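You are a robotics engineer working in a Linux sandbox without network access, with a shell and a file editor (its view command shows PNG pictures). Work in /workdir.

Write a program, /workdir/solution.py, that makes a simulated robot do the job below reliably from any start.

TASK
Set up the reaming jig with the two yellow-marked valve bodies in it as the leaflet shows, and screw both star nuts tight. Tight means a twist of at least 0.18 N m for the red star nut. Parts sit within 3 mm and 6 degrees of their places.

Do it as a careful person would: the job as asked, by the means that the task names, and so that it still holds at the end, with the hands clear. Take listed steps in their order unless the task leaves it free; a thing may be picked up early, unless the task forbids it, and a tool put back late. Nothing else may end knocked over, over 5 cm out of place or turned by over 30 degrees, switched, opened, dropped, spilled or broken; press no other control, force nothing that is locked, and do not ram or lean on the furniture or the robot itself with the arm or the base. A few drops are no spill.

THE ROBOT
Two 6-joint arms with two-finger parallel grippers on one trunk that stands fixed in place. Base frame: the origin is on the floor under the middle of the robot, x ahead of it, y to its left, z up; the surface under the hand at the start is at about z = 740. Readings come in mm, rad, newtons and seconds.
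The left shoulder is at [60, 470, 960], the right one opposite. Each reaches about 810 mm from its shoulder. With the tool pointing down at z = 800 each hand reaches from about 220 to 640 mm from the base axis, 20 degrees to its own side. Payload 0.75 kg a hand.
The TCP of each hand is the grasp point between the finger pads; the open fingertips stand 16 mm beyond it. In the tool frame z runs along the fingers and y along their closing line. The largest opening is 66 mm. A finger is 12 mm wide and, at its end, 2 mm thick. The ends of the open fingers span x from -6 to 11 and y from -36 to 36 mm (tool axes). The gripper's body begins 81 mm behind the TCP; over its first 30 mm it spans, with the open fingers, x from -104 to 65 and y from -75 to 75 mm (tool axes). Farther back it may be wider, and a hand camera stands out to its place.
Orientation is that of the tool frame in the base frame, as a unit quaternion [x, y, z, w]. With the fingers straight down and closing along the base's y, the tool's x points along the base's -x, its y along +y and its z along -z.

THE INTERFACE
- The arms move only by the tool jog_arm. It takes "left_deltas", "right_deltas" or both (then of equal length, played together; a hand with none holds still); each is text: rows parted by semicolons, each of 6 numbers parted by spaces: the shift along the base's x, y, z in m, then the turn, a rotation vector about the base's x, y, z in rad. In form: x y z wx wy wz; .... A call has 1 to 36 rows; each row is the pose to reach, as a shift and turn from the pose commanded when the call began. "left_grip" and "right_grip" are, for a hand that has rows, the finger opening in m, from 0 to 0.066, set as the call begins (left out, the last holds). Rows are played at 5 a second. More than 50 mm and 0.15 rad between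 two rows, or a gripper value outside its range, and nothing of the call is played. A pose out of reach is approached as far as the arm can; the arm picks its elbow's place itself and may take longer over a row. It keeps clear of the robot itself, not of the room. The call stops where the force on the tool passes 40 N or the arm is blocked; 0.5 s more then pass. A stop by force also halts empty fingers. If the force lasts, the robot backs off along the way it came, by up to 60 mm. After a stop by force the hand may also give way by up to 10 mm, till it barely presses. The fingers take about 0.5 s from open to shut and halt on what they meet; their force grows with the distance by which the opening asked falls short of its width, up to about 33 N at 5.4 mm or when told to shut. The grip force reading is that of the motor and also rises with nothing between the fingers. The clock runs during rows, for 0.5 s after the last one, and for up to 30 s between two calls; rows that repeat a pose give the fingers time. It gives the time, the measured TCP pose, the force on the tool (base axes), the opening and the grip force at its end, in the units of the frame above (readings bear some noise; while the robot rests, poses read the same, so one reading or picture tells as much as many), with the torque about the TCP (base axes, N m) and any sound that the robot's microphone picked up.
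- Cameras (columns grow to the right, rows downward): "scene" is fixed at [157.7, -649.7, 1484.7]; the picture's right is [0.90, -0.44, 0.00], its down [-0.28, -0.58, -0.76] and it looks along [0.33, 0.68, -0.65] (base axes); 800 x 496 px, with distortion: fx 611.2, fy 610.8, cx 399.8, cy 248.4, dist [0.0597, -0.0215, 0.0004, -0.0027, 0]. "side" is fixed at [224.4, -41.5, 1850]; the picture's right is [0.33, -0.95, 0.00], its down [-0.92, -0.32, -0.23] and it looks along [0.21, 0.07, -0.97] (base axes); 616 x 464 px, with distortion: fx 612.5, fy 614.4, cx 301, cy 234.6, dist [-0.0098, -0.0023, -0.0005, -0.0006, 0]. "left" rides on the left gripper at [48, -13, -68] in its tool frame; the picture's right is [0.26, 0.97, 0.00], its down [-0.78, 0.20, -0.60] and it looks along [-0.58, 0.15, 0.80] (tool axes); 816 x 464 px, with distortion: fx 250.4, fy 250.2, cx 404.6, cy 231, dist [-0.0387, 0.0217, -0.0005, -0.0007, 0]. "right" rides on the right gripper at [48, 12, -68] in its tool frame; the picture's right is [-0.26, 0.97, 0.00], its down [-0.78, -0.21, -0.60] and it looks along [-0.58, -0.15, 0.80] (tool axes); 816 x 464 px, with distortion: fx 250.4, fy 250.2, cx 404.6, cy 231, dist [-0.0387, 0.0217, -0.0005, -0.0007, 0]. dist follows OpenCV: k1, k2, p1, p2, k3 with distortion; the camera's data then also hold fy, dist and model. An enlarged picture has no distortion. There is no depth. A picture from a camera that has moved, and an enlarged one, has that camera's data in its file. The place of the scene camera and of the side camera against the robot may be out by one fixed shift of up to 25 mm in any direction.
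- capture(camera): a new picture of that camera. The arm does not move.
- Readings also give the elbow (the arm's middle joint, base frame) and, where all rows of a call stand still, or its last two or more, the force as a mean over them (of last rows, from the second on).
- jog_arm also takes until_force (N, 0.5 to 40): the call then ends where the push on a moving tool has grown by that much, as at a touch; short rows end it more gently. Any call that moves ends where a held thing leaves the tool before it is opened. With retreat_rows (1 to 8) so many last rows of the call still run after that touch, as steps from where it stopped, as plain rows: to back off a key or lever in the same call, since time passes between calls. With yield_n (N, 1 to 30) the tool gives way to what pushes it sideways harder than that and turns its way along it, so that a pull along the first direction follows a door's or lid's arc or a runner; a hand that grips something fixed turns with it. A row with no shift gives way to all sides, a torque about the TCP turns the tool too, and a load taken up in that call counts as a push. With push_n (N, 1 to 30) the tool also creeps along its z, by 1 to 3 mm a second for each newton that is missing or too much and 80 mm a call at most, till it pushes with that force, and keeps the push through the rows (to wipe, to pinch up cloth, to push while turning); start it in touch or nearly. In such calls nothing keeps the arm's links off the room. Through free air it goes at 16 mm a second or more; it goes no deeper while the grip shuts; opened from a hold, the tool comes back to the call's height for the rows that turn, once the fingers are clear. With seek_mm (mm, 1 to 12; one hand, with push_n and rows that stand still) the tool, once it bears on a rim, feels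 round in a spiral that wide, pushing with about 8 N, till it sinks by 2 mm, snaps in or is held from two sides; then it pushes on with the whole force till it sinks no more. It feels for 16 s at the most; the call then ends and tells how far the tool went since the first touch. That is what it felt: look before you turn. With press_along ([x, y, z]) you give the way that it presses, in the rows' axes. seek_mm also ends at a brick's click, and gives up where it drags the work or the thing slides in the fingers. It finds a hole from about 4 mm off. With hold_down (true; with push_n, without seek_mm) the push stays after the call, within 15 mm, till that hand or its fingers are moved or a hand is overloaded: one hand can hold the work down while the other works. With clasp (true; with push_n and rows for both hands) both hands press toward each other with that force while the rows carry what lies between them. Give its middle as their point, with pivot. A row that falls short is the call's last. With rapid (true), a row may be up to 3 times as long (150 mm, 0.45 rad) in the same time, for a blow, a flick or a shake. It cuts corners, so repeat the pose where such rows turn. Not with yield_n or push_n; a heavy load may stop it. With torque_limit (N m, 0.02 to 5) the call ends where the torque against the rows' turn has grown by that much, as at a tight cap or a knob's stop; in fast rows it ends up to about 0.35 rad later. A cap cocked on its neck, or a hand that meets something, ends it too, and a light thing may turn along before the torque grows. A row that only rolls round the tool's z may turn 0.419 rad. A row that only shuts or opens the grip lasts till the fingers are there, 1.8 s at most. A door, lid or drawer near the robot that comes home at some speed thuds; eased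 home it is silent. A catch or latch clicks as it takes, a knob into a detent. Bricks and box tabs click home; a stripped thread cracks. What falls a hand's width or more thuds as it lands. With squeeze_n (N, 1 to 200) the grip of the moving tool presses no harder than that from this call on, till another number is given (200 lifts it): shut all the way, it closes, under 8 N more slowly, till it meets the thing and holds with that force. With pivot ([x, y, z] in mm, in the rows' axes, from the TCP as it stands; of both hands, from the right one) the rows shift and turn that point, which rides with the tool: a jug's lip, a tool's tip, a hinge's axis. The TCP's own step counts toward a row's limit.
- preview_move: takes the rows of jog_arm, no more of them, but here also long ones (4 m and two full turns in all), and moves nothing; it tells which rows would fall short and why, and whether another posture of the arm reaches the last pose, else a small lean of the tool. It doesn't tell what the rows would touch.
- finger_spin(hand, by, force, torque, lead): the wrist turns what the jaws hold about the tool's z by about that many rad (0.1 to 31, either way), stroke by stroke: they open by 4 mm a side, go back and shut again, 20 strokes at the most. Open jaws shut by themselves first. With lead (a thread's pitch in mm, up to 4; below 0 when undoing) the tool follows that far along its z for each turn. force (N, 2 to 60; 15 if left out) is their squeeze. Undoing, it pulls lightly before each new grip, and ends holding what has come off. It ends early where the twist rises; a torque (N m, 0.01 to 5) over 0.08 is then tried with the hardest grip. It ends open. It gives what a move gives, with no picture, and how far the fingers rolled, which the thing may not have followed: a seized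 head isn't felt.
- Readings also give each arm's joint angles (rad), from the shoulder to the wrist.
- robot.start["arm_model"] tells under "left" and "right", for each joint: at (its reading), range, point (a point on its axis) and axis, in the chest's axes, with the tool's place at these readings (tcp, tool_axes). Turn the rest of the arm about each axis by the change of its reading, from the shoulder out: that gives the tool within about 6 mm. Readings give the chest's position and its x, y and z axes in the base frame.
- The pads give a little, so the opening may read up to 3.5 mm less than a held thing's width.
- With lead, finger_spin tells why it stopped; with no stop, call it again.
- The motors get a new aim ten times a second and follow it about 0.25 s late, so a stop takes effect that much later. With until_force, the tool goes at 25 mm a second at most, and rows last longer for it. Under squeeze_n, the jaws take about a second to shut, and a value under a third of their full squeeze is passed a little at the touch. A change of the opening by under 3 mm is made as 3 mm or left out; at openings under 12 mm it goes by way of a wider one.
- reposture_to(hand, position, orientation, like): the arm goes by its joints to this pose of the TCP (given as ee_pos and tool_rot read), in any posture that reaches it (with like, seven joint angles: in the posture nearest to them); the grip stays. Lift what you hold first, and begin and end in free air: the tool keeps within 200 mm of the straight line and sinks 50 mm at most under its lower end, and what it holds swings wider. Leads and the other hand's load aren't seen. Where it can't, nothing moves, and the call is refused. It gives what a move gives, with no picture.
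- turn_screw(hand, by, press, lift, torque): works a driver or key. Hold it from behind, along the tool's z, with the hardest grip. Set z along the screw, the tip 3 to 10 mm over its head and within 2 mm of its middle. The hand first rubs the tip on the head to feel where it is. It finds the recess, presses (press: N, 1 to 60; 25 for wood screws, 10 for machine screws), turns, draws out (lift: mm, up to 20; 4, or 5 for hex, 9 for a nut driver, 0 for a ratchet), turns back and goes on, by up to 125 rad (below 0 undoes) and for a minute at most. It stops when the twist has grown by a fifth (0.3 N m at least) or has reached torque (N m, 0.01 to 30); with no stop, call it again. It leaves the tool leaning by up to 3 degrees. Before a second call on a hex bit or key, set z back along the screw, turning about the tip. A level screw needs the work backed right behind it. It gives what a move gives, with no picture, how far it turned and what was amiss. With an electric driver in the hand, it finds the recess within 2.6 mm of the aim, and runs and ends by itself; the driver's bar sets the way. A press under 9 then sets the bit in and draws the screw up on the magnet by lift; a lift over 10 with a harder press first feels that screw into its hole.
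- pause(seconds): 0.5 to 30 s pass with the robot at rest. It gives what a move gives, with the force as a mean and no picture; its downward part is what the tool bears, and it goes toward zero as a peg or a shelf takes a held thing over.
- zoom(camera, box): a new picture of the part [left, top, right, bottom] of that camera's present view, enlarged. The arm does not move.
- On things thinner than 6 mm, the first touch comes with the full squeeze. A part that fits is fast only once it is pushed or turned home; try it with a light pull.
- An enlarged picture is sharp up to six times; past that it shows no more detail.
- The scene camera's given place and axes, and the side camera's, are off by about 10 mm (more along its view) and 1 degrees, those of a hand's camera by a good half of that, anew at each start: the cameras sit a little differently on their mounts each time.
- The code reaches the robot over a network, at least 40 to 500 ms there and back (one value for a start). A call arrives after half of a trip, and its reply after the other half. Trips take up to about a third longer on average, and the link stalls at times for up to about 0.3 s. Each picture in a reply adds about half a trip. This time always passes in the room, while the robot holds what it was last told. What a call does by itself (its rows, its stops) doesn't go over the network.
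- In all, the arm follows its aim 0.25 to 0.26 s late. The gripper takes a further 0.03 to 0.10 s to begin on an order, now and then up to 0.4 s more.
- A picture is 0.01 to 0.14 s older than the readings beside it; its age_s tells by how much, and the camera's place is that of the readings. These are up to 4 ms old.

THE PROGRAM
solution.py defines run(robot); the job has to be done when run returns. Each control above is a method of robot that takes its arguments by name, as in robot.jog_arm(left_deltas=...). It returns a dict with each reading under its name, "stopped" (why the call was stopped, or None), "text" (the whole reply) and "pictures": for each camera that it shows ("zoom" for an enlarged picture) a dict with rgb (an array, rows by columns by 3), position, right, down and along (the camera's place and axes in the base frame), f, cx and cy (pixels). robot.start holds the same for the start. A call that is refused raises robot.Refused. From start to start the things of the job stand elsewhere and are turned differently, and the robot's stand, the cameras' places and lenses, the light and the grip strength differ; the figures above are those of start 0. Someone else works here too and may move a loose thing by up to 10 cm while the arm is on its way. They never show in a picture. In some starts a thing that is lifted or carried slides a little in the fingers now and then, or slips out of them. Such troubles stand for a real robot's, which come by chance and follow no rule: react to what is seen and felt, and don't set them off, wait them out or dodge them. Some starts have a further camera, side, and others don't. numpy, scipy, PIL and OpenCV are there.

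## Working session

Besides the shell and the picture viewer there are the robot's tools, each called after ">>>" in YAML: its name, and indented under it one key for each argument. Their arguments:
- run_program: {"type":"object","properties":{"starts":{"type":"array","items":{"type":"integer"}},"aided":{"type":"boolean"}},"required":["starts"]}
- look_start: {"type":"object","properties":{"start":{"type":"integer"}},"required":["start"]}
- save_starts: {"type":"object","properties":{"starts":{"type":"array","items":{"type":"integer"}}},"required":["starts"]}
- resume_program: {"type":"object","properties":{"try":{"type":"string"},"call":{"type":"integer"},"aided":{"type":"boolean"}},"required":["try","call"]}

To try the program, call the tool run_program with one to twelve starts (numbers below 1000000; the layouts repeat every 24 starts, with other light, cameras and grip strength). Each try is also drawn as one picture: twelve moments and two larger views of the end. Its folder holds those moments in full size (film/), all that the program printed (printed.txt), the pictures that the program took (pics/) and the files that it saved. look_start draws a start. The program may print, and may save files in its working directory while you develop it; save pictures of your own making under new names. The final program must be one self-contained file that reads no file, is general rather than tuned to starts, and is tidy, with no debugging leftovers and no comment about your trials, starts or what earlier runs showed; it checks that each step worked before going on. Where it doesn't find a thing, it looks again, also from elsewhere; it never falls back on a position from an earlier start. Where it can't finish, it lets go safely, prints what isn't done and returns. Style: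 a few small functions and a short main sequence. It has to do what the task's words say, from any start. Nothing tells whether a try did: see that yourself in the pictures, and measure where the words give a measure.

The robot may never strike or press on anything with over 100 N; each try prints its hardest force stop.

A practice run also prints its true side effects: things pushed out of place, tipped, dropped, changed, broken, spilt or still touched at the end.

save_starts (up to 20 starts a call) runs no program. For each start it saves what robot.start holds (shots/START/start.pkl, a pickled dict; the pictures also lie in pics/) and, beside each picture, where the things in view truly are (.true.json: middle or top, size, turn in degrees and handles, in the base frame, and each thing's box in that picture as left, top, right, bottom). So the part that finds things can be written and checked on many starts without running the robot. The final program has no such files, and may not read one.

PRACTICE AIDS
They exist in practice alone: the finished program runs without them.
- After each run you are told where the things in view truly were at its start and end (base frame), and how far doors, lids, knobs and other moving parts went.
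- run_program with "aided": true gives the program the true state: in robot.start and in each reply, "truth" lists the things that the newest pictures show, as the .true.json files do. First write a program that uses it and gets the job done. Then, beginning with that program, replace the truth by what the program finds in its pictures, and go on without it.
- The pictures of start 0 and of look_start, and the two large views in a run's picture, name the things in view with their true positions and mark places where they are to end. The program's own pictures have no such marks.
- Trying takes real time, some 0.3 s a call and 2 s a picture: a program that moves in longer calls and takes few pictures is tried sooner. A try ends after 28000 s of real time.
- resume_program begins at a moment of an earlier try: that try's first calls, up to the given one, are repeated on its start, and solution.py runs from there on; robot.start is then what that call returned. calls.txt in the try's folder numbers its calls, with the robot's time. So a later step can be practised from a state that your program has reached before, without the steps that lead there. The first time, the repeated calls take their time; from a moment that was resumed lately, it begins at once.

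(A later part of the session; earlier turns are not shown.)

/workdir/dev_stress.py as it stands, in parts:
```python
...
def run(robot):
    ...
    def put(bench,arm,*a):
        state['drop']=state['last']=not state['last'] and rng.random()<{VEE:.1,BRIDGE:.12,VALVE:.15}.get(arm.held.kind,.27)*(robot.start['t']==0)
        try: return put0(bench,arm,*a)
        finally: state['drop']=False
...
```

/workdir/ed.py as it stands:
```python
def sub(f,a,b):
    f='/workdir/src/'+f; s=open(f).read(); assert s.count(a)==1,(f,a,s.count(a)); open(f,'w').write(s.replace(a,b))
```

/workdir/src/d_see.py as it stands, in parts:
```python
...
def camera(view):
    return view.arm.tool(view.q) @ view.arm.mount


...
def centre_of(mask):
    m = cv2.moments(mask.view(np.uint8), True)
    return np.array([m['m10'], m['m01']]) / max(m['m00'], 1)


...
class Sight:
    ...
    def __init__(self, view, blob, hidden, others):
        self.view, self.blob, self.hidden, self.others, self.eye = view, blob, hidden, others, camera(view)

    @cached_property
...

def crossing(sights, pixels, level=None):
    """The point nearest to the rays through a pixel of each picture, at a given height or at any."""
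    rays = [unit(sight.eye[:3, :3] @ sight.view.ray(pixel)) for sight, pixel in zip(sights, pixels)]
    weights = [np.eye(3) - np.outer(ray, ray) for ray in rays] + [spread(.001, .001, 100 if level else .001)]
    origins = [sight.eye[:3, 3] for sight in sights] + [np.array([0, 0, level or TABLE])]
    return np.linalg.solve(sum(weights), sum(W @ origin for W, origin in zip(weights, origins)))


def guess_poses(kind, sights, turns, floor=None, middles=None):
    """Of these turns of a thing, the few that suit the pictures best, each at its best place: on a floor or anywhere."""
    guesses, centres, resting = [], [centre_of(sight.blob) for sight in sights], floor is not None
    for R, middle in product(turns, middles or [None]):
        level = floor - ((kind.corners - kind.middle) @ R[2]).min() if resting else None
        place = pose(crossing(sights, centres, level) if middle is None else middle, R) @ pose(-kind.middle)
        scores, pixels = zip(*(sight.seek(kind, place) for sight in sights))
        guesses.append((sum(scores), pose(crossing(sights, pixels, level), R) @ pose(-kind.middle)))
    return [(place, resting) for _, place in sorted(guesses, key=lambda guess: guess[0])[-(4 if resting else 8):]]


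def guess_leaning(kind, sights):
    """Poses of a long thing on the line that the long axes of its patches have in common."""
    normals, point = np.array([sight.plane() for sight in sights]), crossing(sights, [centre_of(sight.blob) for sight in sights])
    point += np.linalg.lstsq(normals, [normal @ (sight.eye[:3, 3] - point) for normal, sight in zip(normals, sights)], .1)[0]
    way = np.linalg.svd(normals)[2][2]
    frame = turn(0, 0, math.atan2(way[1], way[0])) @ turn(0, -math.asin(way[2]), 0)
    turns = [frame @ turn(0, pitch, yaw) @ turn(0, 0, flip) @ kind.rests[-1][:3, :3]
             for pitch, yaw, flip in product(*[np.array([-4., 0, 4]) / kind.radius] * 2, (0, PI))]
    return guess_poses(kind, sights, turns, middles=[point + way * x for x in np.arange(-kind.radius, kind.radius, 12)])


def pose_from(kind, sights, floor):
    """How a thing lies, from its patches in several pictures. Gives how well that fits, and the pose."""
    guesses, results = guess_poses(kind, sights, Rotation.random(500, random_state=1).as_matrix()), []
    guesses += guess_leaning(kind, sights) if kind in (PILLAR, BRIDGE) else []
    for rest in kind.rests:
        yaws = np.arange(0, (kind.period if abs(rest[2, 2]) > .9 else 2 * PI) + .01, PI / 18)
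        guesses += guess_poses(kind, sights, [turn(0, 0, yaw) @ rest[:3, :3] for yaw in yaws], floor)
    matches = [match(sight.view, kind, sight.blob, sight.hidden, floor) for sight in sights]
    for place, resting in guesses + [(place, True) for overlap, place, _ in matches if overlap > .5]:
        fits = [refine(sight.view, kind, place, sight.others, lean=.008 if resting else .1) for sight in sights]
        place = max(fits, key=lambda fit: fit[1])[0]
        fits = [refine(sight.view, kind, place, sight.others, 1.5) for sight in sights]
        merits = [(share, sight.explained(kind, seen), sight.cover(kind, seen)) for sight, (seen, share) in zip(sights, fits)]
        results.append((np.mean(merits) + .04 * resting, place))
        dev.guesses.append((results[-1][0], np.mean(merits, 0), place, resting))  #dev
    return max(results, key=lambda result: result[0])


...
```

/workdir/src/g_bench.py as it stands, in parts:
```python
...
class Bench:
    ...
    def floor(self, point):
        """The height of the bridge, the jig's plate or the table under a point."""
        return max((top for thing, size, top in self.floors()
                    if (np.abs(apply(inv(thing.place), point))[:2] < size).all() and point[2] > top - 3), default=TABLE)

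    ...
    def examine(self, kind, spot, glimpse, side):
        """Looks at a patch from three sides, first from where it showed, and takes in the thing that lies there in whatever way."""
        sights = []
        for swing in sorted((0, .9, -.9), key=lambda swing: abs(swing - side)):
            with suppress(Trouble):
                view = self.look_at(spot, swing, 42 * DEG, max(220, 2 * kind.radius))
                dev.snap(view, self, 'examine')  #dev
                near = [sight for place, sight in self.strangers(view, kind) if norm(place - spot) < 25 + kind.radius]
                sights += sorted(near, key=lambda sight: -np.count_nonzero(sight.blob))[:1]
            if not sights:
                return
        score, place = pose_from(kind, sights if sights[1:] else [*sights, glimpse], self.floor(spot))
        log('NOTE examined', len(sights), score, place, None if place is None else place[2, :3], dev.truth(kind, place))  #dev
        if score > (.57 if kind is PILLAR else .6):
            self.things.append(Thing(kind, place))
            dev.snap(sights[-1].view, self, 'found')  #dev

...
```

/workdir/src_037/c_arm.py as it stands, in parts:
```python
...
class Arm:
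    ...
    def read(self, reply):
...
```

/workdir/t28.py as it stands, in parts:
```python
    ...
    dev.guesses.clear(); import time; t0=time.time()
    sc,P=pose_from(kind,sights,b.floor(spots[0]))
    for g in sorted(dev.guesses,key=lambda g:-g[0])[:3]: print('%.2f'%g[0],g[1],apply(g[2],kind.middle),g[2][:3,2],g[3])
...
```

View /workdir/view/a.png

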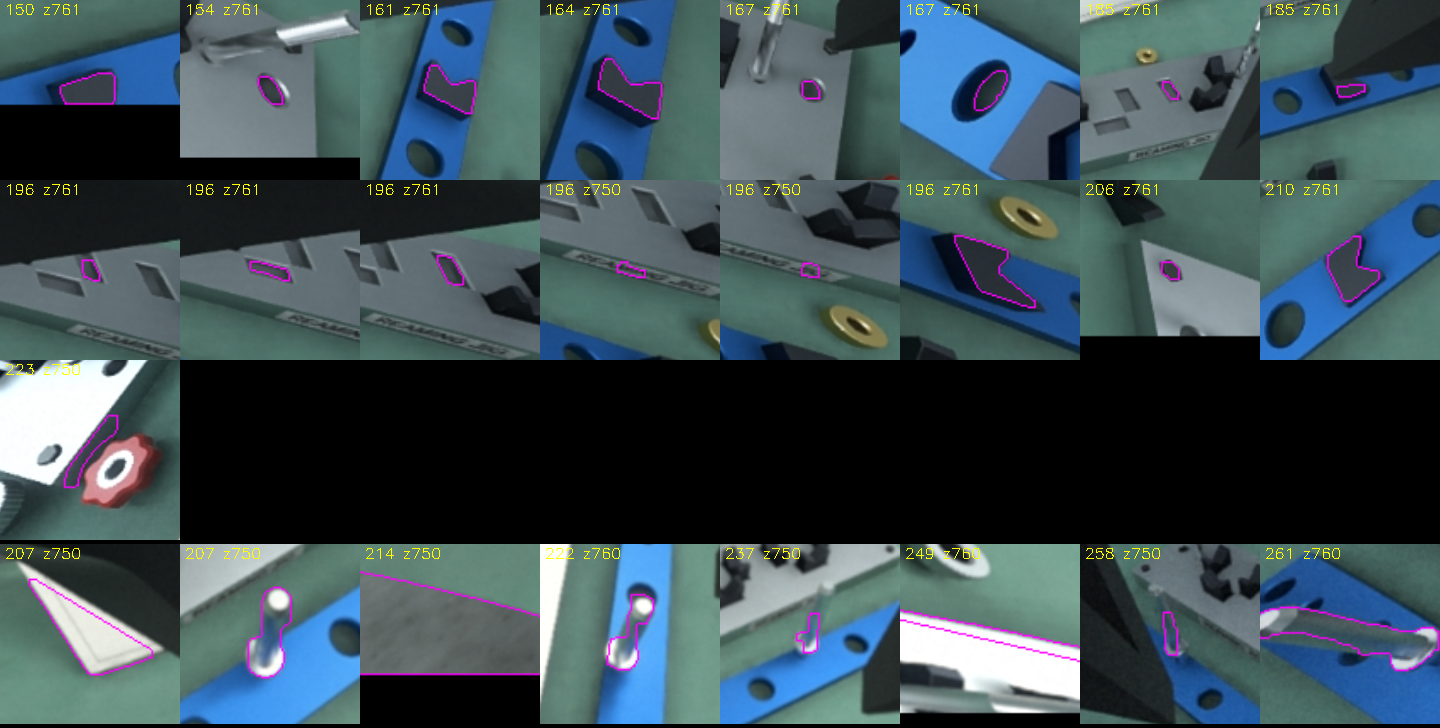

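```bash
cd /workdir; python - <<'E'
from ed import sub
sub('g_bench.py','''        score, place = pose_from(kind, sights if sights[1:] else [*sights, glimpse], self.floor(spot))
''','''        sights += [] if sights[1:] else [glimpse]
        score, place = pose_from(kind, sights, {self.floor(spot), self.floor(crossing(sights))})
''')
sub('d_see.py','''def crossing(sights, pixels, level=None):
    """The point nearest to the rays through a pixel of each picture, at a given height or at any."""
''','''def crossing(sights, pixels=None, level=None):
    """The point nearest to the rays through the patches' middles or other pixels, at a given height or at any."""
    pixels = pixels or [sight.centre for sight in sights]
''')
sub('d_see.py','''        self.view, self.blob, self.hidden, self.others, self.eye = view, blob, hidden, others, camera(view)
''','''        self.view, self.blob, self.hidden, self.others = view, blob, hidden, others
        self.eye, self.centre = camera(view), centre_of(blob)
''')
sub('d_see.py','''    guesses, centres, resting = [], [centre_of(sight.blob) for sight in sights], floor is not None
''','''    guesses, resting = [], floor is not None
''')
sub('d_see.py',"crossing(sights, centres, level) if","crossing(sights, level=level) if")
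sub('d_see.py',"crossing(sights, [centre_of(sight.blob) for sight in sights])","crossing(sights)")
sub('d_see.py',"def pose_from(kind, sights, floor):","def pose_from(kind, sights, floors):")
sub('d_see.py','''    for rest in kind.rests:
        yaws''','''    for rest, floor in product(kind.rests, floors):
        yaws''')
sub('d_see.py',"sight.hidden, floor) for sight in sights]","sight.hidden, floor) for sight, floor in product(sights, floors)]")
E
sed -i 's/b.floor(spots\[0\]))/{b.floor(spots[0]),b.floor(crossing(sights))})/' t28.py;  OMP_NUM_THREADS=1 python t28.py 037_start166:200:207,222,261:PILLAR 037_start162:146:161,196,210:VEE 037_start158:529:536,543,557:WASHER 2>&1 | cut -c1-150
python - <<'E'
s=open('/workdir/dev_stress.py').read()
s=s.replace("{VEE:.1,BRIDGE:.12,VALVE:.15}.get(arm.held.kind,.27)","{VEE:.06,BRIDGE:.3,VALVE:.2,BUSH:.15}.get(arm.held.kind,.27)").replace("+1150","+1050")
open('/workdir/dev_stress.py','w').write(s)
E
cp dev_stress.py solution.py
```

```text
[(array([789., 249., 750.]), np.int64(1620)), (array([428.,  61., 750.]), np.int64(921))]
[(array([410.,  59., 761.]), np.int64(606))]
[(array([407., 128., 761.]), np.int64(1947))]
0.87 [0.9  0.84 0.74] [416.61  76.21 797.89] [-0.  0.  1.] True
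0.87 [0.9  0.84 0.74] [415.88  74.87 796.21] [0. 0. 1.] True
0.87 [0.9  0.84 0.74] [416.49  76.86 797.3 ] [-0.  0.  1.] True
15s
[(array([379., 163., 762.]), np.int64(508))]
[(array([518., 166., 762.]), np.int64(110)), (array([497., 193., 762.]), np.int64(162)), (array([520., 121., 762.]), np.int64(184)), (array([464., 149
[(array([381., 164., 762.]), np.int64(679))]
0.43 [0.34 0.41 0.41] [382.14 165.29 764.88] [ 0. -0.  1.] True
0.42 [0.38 0.36 0.4 ] [378.62 166.55 764.1 ] [ 0. -0.  1.] True
0.37 [0.34 0.34 0.3 ] [377.44 155.67 752.78] [ 0. -0.  1.] True
13s
[(array([406.,  98., 750.]), np.int64(1204))]
[(array([408.,  97., 750.]), np.int64(1204))]
[(array([408.,  97., 750.]), np.int64(1265))]
0.81 [0.78 0.67 0.84] [407.71  97.3  749.53] [-0.82  0.57 -0.01] True
0.80 [0.78 0.68 0.84] [407.71  97.29 749.58] [-0.82  0.57 -0.01] True
0.77 [0.74 0.69 0.88] [407.32  97.18 752.47] [ 0.82 -0.57  0.02] False
5s
```

>>> run_program:
  starts: [170,172,173,176,180,181,182,183,186,188,189,190]
  aided: true

```text
start 170: the program ran to its end; ended at 1697 s after 805 calls; force stops 0; side effects: none; picture: runs/038_start170/film.png
truly, at the start (base frame, mm): black vee block middle [407.0, 309.0, 753.0], turned -144.0 degrees; black vee block middle [408.0, 178.0, 753.0], turned 175.0 degrees; black vee block middle [621.0, 233.0, 753.0], turned -79.0 degrees; black vee block middle [626.0, 166.0, 753.0], turned 52.0 degrees; black vee block middle [325.0, 189.0, 753.0], turned 52.0 degrees; black vee block middle [359.0, 385.0, 753.0], turned 12.0 degrees; blue bridge plate middle [395.0, -37.0, 746.0], turned -75.0 degrees; yellow-marked valve body middle [633.0, 37.0, 765.0], turned 159.0 degrees; guide pillar middle [535.0, 361.0, 789.0], turned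 -98.0 degrees; knurled guide bush middle [568.0, -154.0, 751.0], turned 133.0 degrees; thick brass washer middle [549.0, -412.0, 744.0], turned -97.0 degrees; yellow-marked valve body middle [477.0, -297.0, 765.0], turned 11.0 degrees; guide pillar middle [528.0, 312.0, 789.0], turned -98.0 degrees; knurled guide bush middle [376.0, -226.0, 751.0], turned 166.0 degrees; thick brass washer middle [607.0, -58.0, 744.0], turned -131.0 degrees; red star nut middle [300.0, 23.0, 750.0], turned 115.0 degrees
truly, at the end (base frame, mm): black vee block middle [493.0, 0.0, 766.0], turned 90.0 degrees; black vee block middle [520.0, -27.0, 766.0], turned 180.0 degrees; black vee block middle [520.0, 27.0, 766.0], turned 180.0 degrees; black vee block middle [493.0, 100.0, 766.0], turned 90.0 degrees; black vee block middle [520.0, 127.0, 766.0], turned 180.0 degrees; black vee block middle [520.0, 73.0, 766.0], turned 180.0 degrees; blue bridge plate middle [520.0, 50.0, 830.0], turned -90.0 degrees; yellow-marked valve body middle [508.0, -1.0, 798.0], turned -90.0 degrees; guide pillar middle [520.0, -82.0, 792.0], turned -8.0 degrees; knurled guide bush middle [520.0, 100.0, 836.0], turned 141.0 degrees; thick brass washer middle [519.0, 152.0, 839.0], turned -42.0 degrees; yellow-marked valve body middle [508.0, 100.0, 798.0], turned -90.0 degrees; guide pillar middle [520.0, 182.0, 791.0], turned -170.0 degrees; knurled guide bush middle [520.0, 0.0, 836.0], turned 176.0 degrees; thick brass washer middle [520.0, -52.0, 840.0], turned -90.0 degrees; red star nut middle [520.0, -52.0, 861.0], turned 69.0 degrees

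start 172: the program ran to its end; ended at 2225 s after 1051 calls; force stops 0; side effects: rj bush0 is still touched; picture: runs/038_start172/film.png
truly, at the start (base frame, mm): black vee block middle [369.0, 46.0, 753.0], turned -142.0 degrees; black vee block middle [392.0, 233.0, 753.0], turned 11.0 degrees; black vee block middle [395.0, 143.0, 753.0], turned 124.0 degrees; black vee block middle [616.0, -79.0, 753.0], turned 112.0 degrees; black vee block middle [442.0, 281.0, 753.0], turned 0.0 degrees; black vee block middle [353.0, 141.0, 753.0], turned 70.0 degrees; blue bridge plate middle [380.0, -154.0, 746.0], turned -86.0 degrees; yellow-marked valve body middle [594.0, -169.0, 765.0], turned -151.0 degrees; guide pillar middle [624.0, 259.0, 789.0], turned -77.0 degrees; knurled guide bush middle [444.0, -124.0, 751.0], turned 137.0 degrees; thick brass washer middle [485.0, -300.0, 744.0], turned 146.0 degrees; yellow-marked valve body middle [723.0, -403.0, 765.0], turned -28.0 degrees; guide pillar middle [635.0, 210.0, 789.0], turned -77.0 degrees; knurled guide bush middle [464.0, -353.0, 751.0], turned 125.0 degrees; thick brass washer middle [460.0, -451.0, 744.0], turned 79.0 degrees; red star nut middle [309.0, -144.0, 750.0], turned 19.0 degrees
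truly, at the end (base frame, mm): black vee block middle [521.0, -127.0, 766.0], turned -180.0 degrees; black vee block middle [493.0, -99.0, 766.0], turned 90.0 degrees; black vee block middle [520.0, -73.0, 766.0], turned 0.0 degrees; black vee block middle [493.0, 0.0, 766.0], turned 90.0 degrees; black vee block middle [520.0, 27.0, 766.0], turned 0.0 degrees; black vee block middle [520.0, -27.0, 766.0], turned 0.0 degrees; blue bridge plate middle [520.0, -50.0, 830.0], turned 90.0 degrees; yellow-marked valve body middle [508.0, 0.0, 798.0], turned -90.0 degrees; guide pillar middle [520.0, -182.0, 791.0], turned 11.0 degrees; knurled guide bush middle [521.0, 0.0, 844.0], turned -167.0 degrees; thick brass washer middle [578.0, -92.0, 744.0], turned 154.0 degrees; yellow-marked valve body middle [509.0, -99.0, 798.0], turned -90.0 degrees; guide pillar middle [520.0, 82.0, 792.0], turned 76.0 degrees; knurled guide bush middle [333.0, 202.0, 751.0], turned -147.0 degrees; thick brass washer middle [404.0, 45.0, 744.0], turned 39.0 degrees; red star nut middle [309.0, -144.0, 750.0], turned 19.0 degrees

start 173: the program ran to its end; ended at 552 s after 256 calls; force stops 0; side effects: none; picture: runs/038_start173/film.png
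truly, at the start (base frame, mm): black vee block middle [475.0, 329.0, 753.0], turned 99.0 degrees; black vee block middle [606.0, 92.0, 753.0], turned 79.0 degrees; black vee block middle [390.0, 161.0, 753.0], turned -93.0 degrees; black vee block middle [607.0, -75.0, 753.0], turned 131.0 degrees; black vee block middle [328.0, 117.0, 753.0], turned -65.0 degrees; black vee block middle [443.0, 66.0, 753.0], turned -122.0 degrees; blue bridge plate middle [396.0, -127.0, 746.0], turned 91.0 degrees; yellow-marked valve body middle [557.0, -307.0, 765.0], turned 158.0 degrees; guide pillar middle [542.0, 244.0, 789.0], turned -99.0 degrees; knurled guide bush middle [614.0, -135.0, 751.0], turned 60.0 degrees; thick brass washer middle [623.0, -207.0, 744.0], turned 150.0 degrees; yellow-marked valve body middle [503.0, -422.0, 765.0], turned -148.0 degrees; guide pillar middle [535.0, 195.0, 789.0], turned -99.0 degrees; knurled guide bush middle [327.0, -218.0, 751.0], turned -88.0 degrees; thick brass washer middle [312.0, -316.0, 744.0], turned 5.0 degrees; red star nut middle [397.0, -492.0, 750.0], turned -59.0 degrees
truly, at the end (base frame, mm): black vee block middle [520.0, 27.0, 766.0], turned -180.0 degrees; black vee block middle [520.0, -73.0, 766.0], turned 180.0 degrees; black vee block middle [520.0, -27.0, 766.0], turned -180.0 degrees; black vee block middle [493.0, 0.0, 766.0], turned 91.0 degrees; black vee block middle [520.0, -127.0, 766.0], turned 179.0 degrees; black vee block middle [429.0, 29.0, 747.0], turned 143.0 degrees; blue bridge plate middle [396.0, -127.0, 746.0], turned 91.0 degrees; yellow-marked valve body middle [557.0, -307.0, 765.0], turned 158.0 degrees; guide pillar middle [542.0, 244.0, 789.0], turned -99.0 degrees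; knurled guide bush middle [614.0, -135.0, 751.0], turned 60.0 degrees; thick brass washer middle [623.0, -207.0, 744.0], turned 150.0 degrees; yellow-marked valve body middle [503.0, -422.0, 765.0], turned -148.0 degrees; guide pillar middle [535.0, 195.0, 789.0], turned -99.0 degrees; knurled guide bush middle [327.0, -218.0, 751.0], turned -88.0 degrees; thick brass washer middle [312.0, -316.0, 744.0], turned 5.0 degrees; red star nut middle [397.0, -492.0, 750.0], turned -59.0 degrees

start 176: the program ran to its end; ended at 1641 s after 796 calls; force stops 1, the hardest at 40 N; side effects: none; picture: runs/038_start176/film.png
truly, at the start (base frame, mm): black vee block middle [459.0, 187.0, 753.0], turned -26.0 degrees; black vee block middle [624.0, 406.0, 753.0], turned -20.0 degrees; black vee block middle [461.0, 111.0, 753.0], turned 148.0 degrees; black vee block middle [491.0, 496.0, 753.0], turned -75.0 degrees; black vee block middle [651.0, 100.0, 753.0], turned -54.0 degrees; black vee block middle [673.0, 339.0, 753.0], turned 38.0 degrees; blue bridge plate middle [385.0, 36.0, 746.0], turned -93.0 degrees; yellow-marked valve body middle [657.0, 39.0, 765.0], turned 4.0 degrees; guide pillar middle [517.0, 354.0, 789.0], turned -120.0 degrees; knurled guide bush middle [612.0, -267.0, 751.0], turned 105.0 degrees; thick brass washer middle [597.0, -177.0, 744.0], turned -129.0 degrees; yellow-marked valve body middle [755.0, -189.0, 765.0], turned 95.0 degrees; guide pillar middle [491.0, 310.0, 789.0], turned -120.0 degrees; knurled guide bush middle [467.0, -264.0, 751.0], turned 31.0 degrees; thick brass washer middle [493.0, -186.0, 744.0], turned 51.0 degrees; red star nut middle [388.0, -263.0, 750.0], turned -106.0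 degrees
truly, at the end (base frame, mm): black vee block middle [570.0, 177.0, 766.0], turned -180.0 degrees; black vee block middle [570.0, 123.0, 766.0], turned 0.0 degrees; black vee block middle [543.0, 49.0, 766.0], turned -90.0 degrees; black vee block middle [570.0, 23.0, 766.0], turned 0.0 degrees; black vee block middle [543.0, 150.0, 766.0], turned -90.0 degrees; black vee block middle [570.0, 77.0, 766.0], turned 0.0 degrees; blue bridge plate middle [571.0, 100.0, 830.0], turned -90.0 degrees; yellow-marked valve body middle [558.0, 49.0, 798.0], turned -90.0 degrees; guide pillar middle [570.0, 232.0, 792.0], turned 165.0 degrees; knurled guide bush middle [571.0, 150.0, 836.0], turned -154.0 degrees; thick brass washer middle [570.0, -2.0, 840.0], turned -136.0 degrees; yellow-marked valve body middle [558.0, 150.0, 798.0], turned -90.0 degrees; guide pillar middle [570.0, -32.0, 792.0], turned -149.0 degrees; knurled guide bush middle [571.0, 51.0, 836.0], turned 82.0 degrees; thick brass washer middle [570.0, 202.0, 840.0], turned 81.0 degrees; red star nut middle [570.0, -2.0, 861.0], turned -107.0 degrees

start 180: the program ran to its end; ended at 1286 s after 686 calls; force stops 0; side effects: none; picture: runs/038_start180/film.png
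truly, at the start (base frame, mm): black vee block middle [541.0, 152.0, 753.0], turned -152.0 degrees; black vee block middle [461.0, 307.0, 753.0], turned -168.0 degrees; black vee block middle [381.0, 345.0, 753.0], turned -151.0 degrees; black vee block middle [307.0, 166.0, 753.0], turned -17.0 degrees; black vee block middle [326.0, 236.0, 753.0], turned 164.0 degrees; black vee block middle [548.0, 230.0, 753.0], turned -129.0 degrees; blue bridge plate middle [308.0, -114.0, 746.0], turned 93.0 degrees; yellow-marked valve body middle [599.0, -201.0, 765.0], turned -45.0 degrees; guide pillar middle [461.0, 209.0, 789.0], turned -117.0 degrees; knurled guide bush middle [395.0, 66.0, 751.0], turned 49.0 degrees; thick brass washer middle [501.0, -370.0, 744.0], turned -51.0 degrees; yellow-marked valve body middle [377.0, -347.0, 765.0], turned 8.0 degrees; guide pillar middle [438.0, 164.0, 789.0], turned -117.0 degrees; knurled guide bush middle [505.0, -459.0, 751.0], turned 35.0 degrees; thick brass washer middle [373.0, -97.0, 744.0], turned 123.0 degrees; red star nut middle [404.0, -436.0, 750.0], turned 117.0 degrees
truly, at the end (base frame, mm): black vee block middle [443.0, 0.0, 766.0], turned -90.0 degrees; black vee block middle [470.0, -73.0, 766.0], turned -179.0 degrees; black vee block middle [443.0, -100.0, 766.0], turned 90.0 degrees; black vee block middle [470.0, 27.0, 766.0], turned 0.0 degrees; black vee block middle [470.0, -27.0, 766.0], turned -180.0 degrees; black vee block middle [470.0, -127.0, 766.0], turned 1.0 degrees; blue bridge plate middle [470.0, -51.0, 830.0], turned -90.0 degrees; yellow-marked valve body middle [458.0, -100.0, 798.0], turned -89.0 degrees; guide pillar middle [470.0, -182.0, 791.0], turned -130.0 degrees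; knurled guide bush middle [470.0, -100.0, 836.0], turned 90.0 degrees; thick brass washer middle [470.0, 52.0, 840.0], turned -95.0 degrees; yellow-marked valve body middle [459.0, 1.0, 798.0], turned -90.0 degrees; guide pillar middle [470.0, 82.0, 792.0], turned -164.0 degrees; knurled guide bush middle [469.0, -1.0, 836.0], turned 135.0 degrees; thick brass washer middle [470.0, -152.0, 839.0], turned 148.0 degrees; red star nut middle [470.0, -152.0, 861.0], turned 13.0 degrees

start 181: the program ran to its end; ended at 1577 s after 759 calls; force stops 0; side effects: none; picture: runs/038_start181/film.png
truly, at the start (base frame, mm): black vee block middle [392.0, 370.0, 753.0], turned -5.0 degrees; black vee block middle [560.0, 236.0, 753.0], turned -100.0 degrees; black vee block middle [530.0, 466.0, 753.0], turned 92.0 degrees; black vee block middle [395.0, 235.0, 753.0], turned 46.0 degrees; black vee block middle [611.0, 107.0, 753.0], turned 173.0 degrees; black vee block middle [545.0, 348.0, 753.0], turned 102.0 degrees; blue bridge plate middle [376.0, 17.0, 746.0], turned -116.0 degrees; yellow-marked valve body middle [615.0, -10.0, 765.0], turned -141.0 degrees; guide pillar middle [647.0, 295.0, 789.0], turned -103.0 degrees; knurled guide bush middle [492.0, -240.0, 751.0], turned 73.0 degrees; thick brass washer middle [655.0, -344.0, 744.0], turned 129.0 degrees; yellow-marked valve body middle [476.0, -441.0, 765.0], turned 82.0 degrees; guide pillar middle [636.0, 246.0, 789.0], turned -103.0 degrees; knurled guide bush middle [447.0, -324.0, 751.0], turned 11.0 degrees; thick brass washer middle [433.0, -158.0, 744.0], turned -155.0 degrees; red star nut middle [401.0, -383.0, 750.0], turned -13.0 degrees
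truly, at the end (base frame, mm): black vee block middle [520.0, -77.0, 766.0], turned 0.0 degrees; black vee block middle [520.0, 23.0, 766.0], turned 0.0 degrees; black vee block middle [493.0, -50.0, 766.0], turned -90.0 degrees; black vee block middle [520.0, 77.0, 766.0], turned 0.0 degrees; black vee block middle [493.0, 50.0, 766.0], turned -90.0 degrees; black vee block middle [520.0, -23.0, 766.0], turned 0.0 degrees; blue bridge plate middle [521.0, -1.0, 830.0], turned -90.0 degrees; yellow-marked valve body middle [508.0, 50.0, 798.0], turned -90.0 degrees; guide pillar middle [520.0, -132.0, 792.0], turned -156.0 degrees; knurled guide bush middle [521.0, -51.0, 836.0], turned 54.0 degrees; thick brass washer middle [520.0, -102.0, 840.0], turned 159.0 degrees; yellow-marked valve body middle [508.0, -50.0, 798.0], turned -90.0 degrees; guide pillar middle [520.0, 132.0, 792.0], turned -142.0 degrees; knurled guide bush middle [521.0, 50.0, 836.0], turned 132.0 degrees; thick brass washer middle [520.0, 102.0, 840.0], turned -87.0 degrees; red star nut middle [520.0, 102.0, 861.0], turned 56.0 degrees

start 182: the program ran to its end; ended at 1528 s after 727 calls; force stops 0; side effects: none; picture: runs/038_start182/film.png
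truly, at the start (base frame, mm): black vee block middle [635.0, 327.0, 753.0], turned 20.0 degrees; black vee block middle [458.0, 503.0, 753.0], turned 121.0 degrees; black vee block middle [536.0, 380.0, 753.0], turned -115.0 degrees; black vee block middle [436.0, 99.0, 753.0], turned 85.0 degrees; black vee block middle [693.0, 449.0, 753.0], turned -35.0 degrees; black vee block middle [512.0, 482.0, 753.0], turned -36.0 degrees; blue bridge plate middle [444.0, 297.0, 746.0], turned 83.0 degrees; yellow-marked valve body middle [630.0, -61.0, 765.0], turned -122.0 degrees; guide pillar middle [610.0, 445.0, 789.0], turned -90.0 degrees; knurled guide bush middle [707.0, 248.0, 751.0], turned -5.0 degrees; thick brass washer middle [403.0, -24.0, 744.0], turned -11.0 degrees; yellow-marked valve body middle [454.0, -173.0, 765.0], turned -35.0 degrees; guide pillar middle [610.0, 395.0, 789.0], turned -90.0 degrees; knurled guide bush middle [368.0, -267.0, 751.0], turned 74.0 degrees; thick brass washer middle [388.0, 106.0, 744.0], turned 26.0 degrees; red star nut middle [458.0, -287.0, 750.0], turned 87.0 degrees
truly, at the end (base frame, mm): black vee block middle [543.0, 201.0, 766.0], turned 90.0 degrees; black vee block middle [570.0, 127.0, 766.0], turned 180.0 degrees; black vee block middle [570.0, 227.0, 766.0], turned 0.0 degrees; black vee block middle [570.0, 73.0, 766.0], turned 0.0 degrees; black vee block middle [570.0, 173.0, 766.0], turned 0.0 degrees; black vee block middle [543.0, 100.0, 766.0], turned -90.0 degrees; blue bridge plate middle [570.0, 150.0, 830.0], turned -90.0 degrees; yellow-marked valve body middle [558.0, 201.0, 798.0], turned -90.0 degrees; guide pillar middle [570.0, 282.0, 791.0], turned -112.0 degrees; knurled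 guide bush middle [571.0, 200.0, 836.0], turned 72.0 degrees; thick brass washer middle [570.0, 252.0, 840.0], turned -3.0 degrees; yellow-marked valve body middle [558.0, 100.0, 798.0], turned -90.0 degrees; guide pillar middle [570.0, 18.0, 791.0], turned -142.0 degrees; knurled guide bush middle [570.0, 100.0, 836.0], turned -128.0 degrees; thick brass washer middle [570.0, 48.0, 840.0], turned 139.0 degrees; red star nut middle [570.0, 48.0, 861.0], turned 75.0 degrees

start 183: the program ran to its end; ended at 674 s after 271 calls; force stops 0; side effects: none; picture: runs/038_start183/film.png
truly, at the start (base frame, mm): black vee block middle [612.0, -65.0, 753.0], turned 70.0 degrees; black vee block middle [547.0, 183.0, 753.0], turned 124.0 degrees; black vee block middle [559.0, 286.0, 753.0], turned 78.0 degrees; black vee block middle [312.0, 154.0, 753.0], turned -159.0 degrees; black vee block middle [616.0, 223.0, 753.0], turned 112.0 degrees; black vee block middle [593.0, 17.0, 753.0], turned -41.0 degrees; blue bridge plate middle [367.0, -105.0, 746.0], turned 112.0 degrees; yellow-marked valve body middle [432.0, -464.0, 765.0], turned 43.0 degrees; guide pillar middle [466.0, 296.0, 789.0], turned -70.0 degrees; knurled guide bush middle [458.0, -302.0, 751.0], turned -118.0 degrees; thick brass washer middle [608.0, -243.0, 744.0], turned 134.0 degrees; yellow-marked valve body middle [614.0, -173.0, 765.0], turned 165.0 degrees; guide pillar middle [483.0, 249.0, 789.0], turned -70.0 degrees; knurled guide bush middle [529.0, -264.0, 751.0], turned 3.0 degrees; thick brass washer middle [345.0, -319.0, 744.0], turned -140.0 degrees; red star nut middle [596.0, -388.0, 750.0], turned 90.0 degrees
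truly, at the end (base frame, mm): black vee block middle [493.0, -100.0, 766.0], turned 90.0 degrees; black vee block middle [493.0, 0.0, 766.0], turned 91.0 degrees; black vee block middle [520.0, -27.0, 766.0], turned 1.0 degrees; black vee block middle [520.0, -127.0, 766.0], turned 179.0 degrees; black vee block middle [520.0, 27.0, 766.0], turned 180.0 degrees; black vee block middle [645.0, -18.0, 753.0], turned -41.0 degrees; blue bridge plate middle [367.0, -105.0, 746.0], turned 112.0 degrees; yellow-marked valve body middle [432.0, -464.0, 765.0], turned 43.0 degrees; guide pillar middle [466.0, 296.0, 789.0], turned -70.0 degrees; knurled guide bush middle [458.0, -302.0, 751.0], turned -118.0 degrees; thick brass washer middle [608.0, -243.0, 744.0], turned 134.0 degrees; yellow-marked valve body middle [614.0, -173.0, 765.0], turned 165.0 degrees; guide pillar middle [483.0, 249.0, 789.0], turned -70.0 degrees; knurled guide bush middle [529.0, -264.0, 751.0], turned 3.0 degrees; thick brass washer middle [345.0, -319.0, 744.0], turned -140.0 degrees; red star nut middle [596.0, -388.0, 750.0], turned 90.0 degrees

start 186: the program ran to its end; ended at 1435 s after 764 calls; force stops 0; side effects: none; picture: runs/038_start186/film.png
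truly, at the start (base frame, mm): black vee block middle [503.0, 478.0, 753.0], turned -26.0 degrees; black vee block middle [364.0, 547.0, 753.0], turned 79.0 degrees; black vee block middle [309.0, 212.0, 753.0], turned 177.0 degrees; black vee block middle [441.0, 405.0, 753.0], turned 163.0 degrees; black vee block middle [572.0, 361.0, 753.0], turned -120.0 degrees; black vee block middle [515.0, 425.0, 753.0], turned -179.0 degrees; blue bridge plate middle [375.0, 161.0, 746.0], turned -91.0 degrees; yellow-marked valve body middle [563.0, -279.0, 765.0], turned -154.0 degrees; guide pillar middle [660.0, 455.0, 789.0], turned -69.0 degrees; knurled guide bush middle [448.0, -295.0, 751.0], turned -47.0 degrees; thick brass washer middle [588.0, 119.0, 744.0], turned -45.0 degrees; yellow-marked valve body middle [465.0, -106.0, 765.0], turned 147.0 degrees; guide pillar middle [679.0, 409.0, 789.0], turned -69.0 degrees; knurled guide bush middle [442.0, 27.0, 751.0], turned -1.0 degrees; thick brass washer middle [428.0, 110.0, 744.0], turned 175.0 degrees; red star nut middle [473.0, -29.0, 750.0], turned 94.0 degrees
truly, at the end (base frame, mm): black vee block middle [520.0, 73.0, 766.0], turned -180.0 degrees; black vee block middle [493.0, 100.0, 766.0], turned 90.0 degrees; black vee block middle [520.0, 173.0, 766.0], turned 0.0 degrees; black vee block middle [520.0, 127.0, 766.0], turned 0.0 degrees; black vee block middle [493.0, 201.0, 766.0], turned -90.0 degrees; black vee block middle [520.0, 227.0, 766.0], turned 0.0 degrees; blue bridge plate middle [520.0, 149.0, 830.0], turned -90.0 degrees; yellow-marked valve body middle [508.0, 100.0, 798.0], turned -90.0 degrees; guide pillar middle [520.0, 282.0, 792.0], turned -125.0 degrees; knurled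 guide bush middle [521.0, 199.0, 836.0], turned 30.0 degrees; thick brass washer middle [521.0, 252.0, 840.0], turned -31.0 degrees; yellow-marked valve body middle [508.0, 201.0, 798.0], turned -90.0 degrees; guide pillar middle [520.0, 18.0, 792.0], turned -105.0 degrees; knurled guide bush middle [521.0, 99.0, 836.0], turned 89.0 degrees; thick brass washer middle [520.0, 48.0, 840.0], turned 150.0 degrees; red star nut middle [520.0, 252.0, 861.0], turned 120.0 degrees

start 188: the program ran to its end; ended at 1454 s after 716 calls; force stops 0; side effects: none; picture: runs/038_start188/film.png
truly, at the start (base frame, mm): black vee block middle [632.0, 268.0, 753.0], turned 50.0 degrees; black vee block middle [296.0, 49.0, 753.0], turned -140.0 degrees; black vee block middle [329.0, 361.0, 753.0], turned 69.0 degrees; black vee block middle [448.0, 83.0, 753.0], turned 68.0 degrees; black vee block middle [663.0, 162.0, 753.0], turned -157.0 degrees; black vee block middle [479.0, 379.0, 753.0], turned 102.0 degrees; blue bridge plate middle [369.0, 160.0, 746.0], turned -84.0 degrees; yellow-marked valve body middle [613.0, -16.0, 765.0], turned 95.0 degrees; guide pillar middle [616.0, 469.0, 789.0], turned -94.0 degrees; knurled guide bush middle [548.0, -234.0, 751.0], turned 37.0 degrees; thick brass washer middle [463.0, -185.0, 744.0], turned -48.0 degrees; yellow-marked valve body middle [656.0, 91.0, 765.0], turned 99.0 degrees; guide pillar middle [613.0, 420.0, 789.0], turned -94.0 degrees; knurled guide bush middle [487.0, -46.0, 751.0], turned 4.0 degrees; thick brass washer middle [296.0, 171.0, 744.0], turned -177.0 degrees; red star nut middle [633.0, -122.0, 750.0], turned -84.0 degrees
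truly, at the end (base frame, mm): black vee block middle [520.0, 73.0, 766.0], turned 0.0 degrees; black vee block middle [520.0, 227.0, 766.0], turned -1.0 degrees; black vee block middle [493.0, 101.0, 766.0], turned -90.0 degrees; black vee block middle [493.0, 200.0, 766.0], turned 89.0 degrees; black vee block middle [520.0, 173.0, 766.0], turned -1.0 degrees; black vee block middle [520.0, 128.0, 766.0], turned 0.0 degrees; blue bridge plate middle [520.0, 150.0, 830.0], turned -90.0 degrees; yellow-marked valve body middle [508.0, 200.0, 798.0], turned -91.0 degrees; guide pillar middle [520.0, 282.0, 791.0], turned -179.0 degrees; knurled guide bush middle [519.0, 101.0, 836.0], turned 93.0 degrees; thick brass washer middle [520.0, 252.0, 839.0], turned -91.0 degrees; yellow-marked valve body middle [508.0, 101.0, 798.0], turned -90.0 degrees; guide pillar middle [520.0, 18.0, 792.0], turned 106.0 degrees; knurled guide bush middle [520.0, 200.0, 836.0], turned 67.0 degrees; thick brass washer middle [519.0, 48.0, 840.0], turned -95.0 degrees; red star nut middle [520.0, 48.0, 861.0], turned -58.0 degrees

start 189: the program ran to its end; ended at 2392 s after 1010 calls; force stops 0; side effects: none; picture: runs/038_start189/film.png
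truly, at the start (base frame, mm): black vee block middle [327.0, 158.0, 753.0], turned -76.0 degrees; black vee block middle [387.0, 85.0, 753.0], turned 95.0 degrees; black vee block middle [537.0, 176.0, 753.0], turned 53.0 degrees; black vee block middle [416.0, 34.0, 753.0], turned 149.0 degrees; black vee block middle [473.0, 181.0, 753.0], turned 160.0 degrees; black vee block middle [429.0, 114.0, 753.0], turned -130.0 degrees; blue bridge plate middle [329.0, -94.0, 746.0], turned 92.0 degrees; yellow-marked valve body middle [638.0, -82.0, 765.0], turned 83.0 degrees; guide pillar middle [587.0, 291.0, 789.0], turned -101.0 degrees; knurled guide bush middle [411.0, -197.0, 751.0], turned -24.0 degrees; thick brass washer middle [363.0, -319.0, 744.0], turned 149.0 degrees; yellow-marked valve body middle [351.0, -472.0, 765.0], turned -3.0 degrees; guide pillar middle [577.0, 242.0, 789.0], turned -101.0 degrees; knurled guide bush middle [544.0, -334.0, 751.0], turned 96.0 degrees; thick brass washer middle [487.0, -376.0, 744.0], turned -15.0 degrees; red star nut middle [518.0, -266.0, 750.0], turned 101.0 degrees
truly, at the end (base frame, mm): black vee block middle [520.0, 27.0, 766.0], turned 0.0 degrees; black vee block middle [520.0, -127.0, 766.0], turned 0.0 degrees; black vee block middle [493.0, 1.0, 766.0], turned 90.0 degrees; black vee block middle [520.0, -73.0, 766.0], turned -180.0 degrees; black vee block middle [493.0, -99.0, 766.0], turned -90.0 degrees; black vee block middle [520.0, -27.0, 766.0], turned -180.0 degrees; blue bridge plate middle [329.0, -94.0, 746.0], turned 92.0 degrees; yellow-marked valve body middle [636.0, 11.0, 765.0], turned 81.0 degrees; guide pillar middle [520.0, -182.0, 791.0], turned -98.0 degrees; knurled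 guide bush middle [411.0, -197.0, 751.0], turned -24.0 degrees; thick brass washer middle [363.0, -319.0, 744.0], turned 149.0 degrees; yellow-marked valve body middle [508.0, 1.0, 798.0], turned -90.0 degrees; guide pillar middle [520.0, 82.0, 791.0], turned -156.0 degrees; knurled guide bush middle [544.0, -334.0, 751.0], turned 96.0 degrees; thick brass washer middle [487.0, -376.0, 744.0], turned -15.0 degrees; red star nut middle [518.0, -266.0, 750.0], turned 101.0 degrees

start 190: the program ran to its end; ended at 2518 s after 1051 calls; force stops 0; side effects: none; picture: runs/038_start190/film.png
truly, at the start (base frame, mm): black vee block middle [346.0, 296.0, 753.0], turned 52.0 degrees; black vee block middle [309.0, 239.0, 753.0], turned -80.0 degrees; black vee block middle [430.0, 292.0, 753.0], turned 128.0 degrees; black vee block middle [304.0, 24.0, 753.0], turned -106.0 degrees; black vee block middle [495.0, 334.0, 753.0], turned -124.0 degrees; black vee block middle [463.0, 482.0, 753.0], turned 157.0 degrees; blue bridge plate middle [402.0, 69.0, 746.0], turned -92.0 degrees; yellow-marked valve body middle [653.0, -154.0, 765.0], turned 34.0 degrees; guide pillar middle [569.0, 297.0, 789.0], turned -55.0 degrees; knurled guide bush middle [672.0, -350.0, 751.0], turned 19.0 degrees; thick brass washer middle [531.0, -291.0, 744.0], turned 71.0 degrees; yellow-marked valve body middle [369.0, -402.0, 765.0], turned 15.0 degrees; guide pillar middle [598.0, 256.0, 789.0], turned -55.0 degrees; knurled guide bush middle [601.0, 61.0, 751.0], turned 68.0 degrees; thick brass washer middle [453.0, -299.0, 744.0], turned 52.0 degrees; red star nut middle [336.0, -121.0, 750.0], turned -118.0 degrees
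truly, at the end (base frame, mm): black vee block middle [520.0, 73.0, 766.0], turned 180.0 degrees; black vee block middle [520.0, 127.0, 766.0], turned 180.0 degrees; black vee block middle [519.0, -27.0, 766.0], turned 0.0 degrees; black vee block middle [493.0, 0.0, 766.0], turned -90.0 degrees; black vee block middle [493.0, 100.0, 766.0], turned 90.0 degrees; black vee block middle [520.0, 27.0, 766.0], turned 0.0 degrees; blue bridge plate middle [402.0, 69.0, 746.0], turned -92.0 degrees; yellow-marked valve body middle [424.0, 131.0, 761.0], turned -60.0 degrees; guide pillar middle [520.0, 182.0, 791.0], turned -8.0 degrees; knurled guide bush middle [672.0, -350.0, 751.0], turned 19.0 degrees; thick brass washer middle [531.0, -291.0, 744.0], turned 71.0 degrees; yellow-marked valve body middle [509.0, 100.0, 798.0], turned -90.0 degrees; guide pillar middle [520.0, -82.0, 791.0], turned -96.0 degrees; knurled guide bush middle [326.0, -3.0, 751.0], turned -2.0 degrees; thick brass washer middle [453.0, -299.0, 744.0], turned 52.0 degrees; red star nut middle [336.0, -121.0, 750.0], turned -118.0 degrees
```

```bash
cd /workdir; for d in runs/038_*; do echo "$d drops $(grep -c 'NOTE DROP' $d/log.txt) lost $(grep -c 'NOTE lost' $d/log.txt) $(grep -h 'DONE\|FAILED\|LIMIT\|Error' $d/log.txt | cut -c1-80)"; done; for s in 173 183 189; do echo "== $s"; grep -h "NOTE\|TROUBLE\|gone\|Error\|File" runs/038_start$s/log.txt | grep -v ease | cut -c1-135 | awk '{k=$3" "$4" "$5" "$6" "$7" "$8; if(k!=p) print; p=k}' | head -16; done
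```

```text
runs/038_start170 drops 6 lost 6  801  1685 NOTE DONE
runs/038_start172 drops 6 lost 7 1051  2225 NOTE LIMIT
runs/038_start173 drops 0 lost 2  252   512 NOTE FAILED no hand can take the vee block
runs/038_start176 drops 4 lost 4  792  1628 NOTE DONE
runs/038_start180 drops 2 lost 3  680  1272 NOTE DONE
runs/038_start181 drops 2 lost 4  754  1563 NOTE DONE
runs/038_start182 drops 5 lost 5  723  1516 NOTE DONE
runs/038_start183 drops 0 lost 1  265   647 NOTE FAILED no hand can take the vee block
runs/038_start186 drops 4 lost 5  759  1418 NOTE DONE
runs/038_start188 drops 2 lost 7  711  1437 NOTE DONE
runs/038_start189 drops 4 lost 5 1006  2369 NOTE FAILED no hand can take the valve body
runs/038_start190 drops 4 lost 4 1051  2518 NOTE LIMIT
== 173
 143   300 TROUBLE the vee block lies otherwise
 153   321 TROUBLE stopped in row 5 (left hand): the held thing left the tool; the commanded pose is now the measured one
 153   321 NOTE lost <431.5 80.6 787.4 y76.6 t5.3>
 167   345 NOTE examined 3 0.85 <421.4 34.0 744.1 y139.4 t89.9> [-0.0 1.0 -0.0] ([431.0, 34.0, 747.0], 141.0)
 233   474 TROUBLE stopped in row 5 (right hand): the held thing left the tool; the commanded pose is now the measured one
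 233   474 NOTE lost <422.7 36.2 770.7 y140.2 t89.8>
 252   512 NOTE examined 2 0.92 <420.2 29.8 744.0 y141.1 t89.8> [-0.0 1.0 -0.0] ([429.0, 29.0, 747.0], 143.0)
 252   512 TROUBLE no hand can take the vee block
 252   512 NOTE step back vee block no hand can take the vee block
 252   512 TROUBLE no hand can take the vee block
 252   512 NOTE step back vee block no hand can take the vee block
 252   512 TROUBLE no hand can take the vee block
 252   512 NOTE step back vee block no hand can take the vee block
 252   512 TROUBLE no hand can take the vee block
 252   512 NOTE step back vee block no hand can take the vee block
 252   512 TROUBLE no hand can take the vee block
== 183
  35   100   gone vee block <601.3 20.1 739.3 y144.4 t0.1>
  35   100 TROUBLE the vee block has gone
 171   434 TROUBLE stopped in row 7 (right hand): the held thing left the tool; the commanded pose is now the measured one
 171   434 NOTE lost <538.8 -77.4 800.7 y5.6 t0.3>
 186   466 NOTE examined 3 0.86 <535.4 -76.8 754.7 y5.5 t13.9> [-0.2 -0.0 1.0] ([520.0, -73.0, 769.0], 0.0)
 232   570 TROUBLE the vee block is not between the fingers
 245   597 NOTE examined 3 0.91 <630.6 -54.9 738.3 y77.7 t0.3> [0.0 0.0 1.0] ([613.0, -64.0, 753.0], 72.0)
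 265   647 TROUBLE no hand can take the vee block
 265   647 NOTE step back vee block no hand can take the vee block
 265   647 TROUBLE no hand can take the vee block
 265   647 NOTE step back vee block no hand can take the vee block
 265   647 TROUBLE no hand can take the vee block
 265   647 NOTE step back vee block no hand can take the vee block
 265   647 TROUBLE no hand can take the vee block
 265   647 NOTE step back vee block no hand can take the vee block
 265   647 TROUBLE no hand can take the vee block
== 189
 162   340 NOTE DROP [416.4 -22.9 779.9]
 164   343 TROUBLE dropped
 164   343 NOTE lost <443.8 -42.6 797.5 y116.3 t0.9>
 187   382 NOTE examined 3 0.87 <411.6 -25.8 746.0 y-51.6 t89.9> [-0.0 1.0 0.0] ([395.0, -43.0, 747.0], 128.0)
 222   470 NOTE DROP [438.0 -92.7 780.6]
 224   473 TROUBLE dropped
 224   473 NOTE lost <441.3 -103.4 791.5 y-131.7 t88.9>
 237   496 NOTE examined 3 0.89 <435.4 -96.0 754.7 y20.7 t90.0> [-1.0 -0.0 0.0] ([426.0, -93.0, 755.0], 99.0)
 390   822 TROUBLE the valve body is not between the fingers
 408   864 NOTE examined 3 0.81 <630.5 20.2 740.6 y79.4 t0.4> [-0.0 0.0 1.0] ([636.0, 11.0, 765.0], 81.0)
 408   864 TROUBLE no hand can take the valve body
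 408   864 NOTE step back valve body no hand can take the valve body
 420   919 NOTE DROP [522.4 -43.6 817.0]
 422   922 TROUBLE dropped
 422   922 NOTE lost <519.2 -66.8 849.3 y-132.9 t15.5>
 436   946 NOTE examined 3 0.53 <527.8 -45.4 760.6 y-91.3 t0.5> [0.0 0.0 1.0] ([504.0, -52.0, 794.0], -90.0)
```

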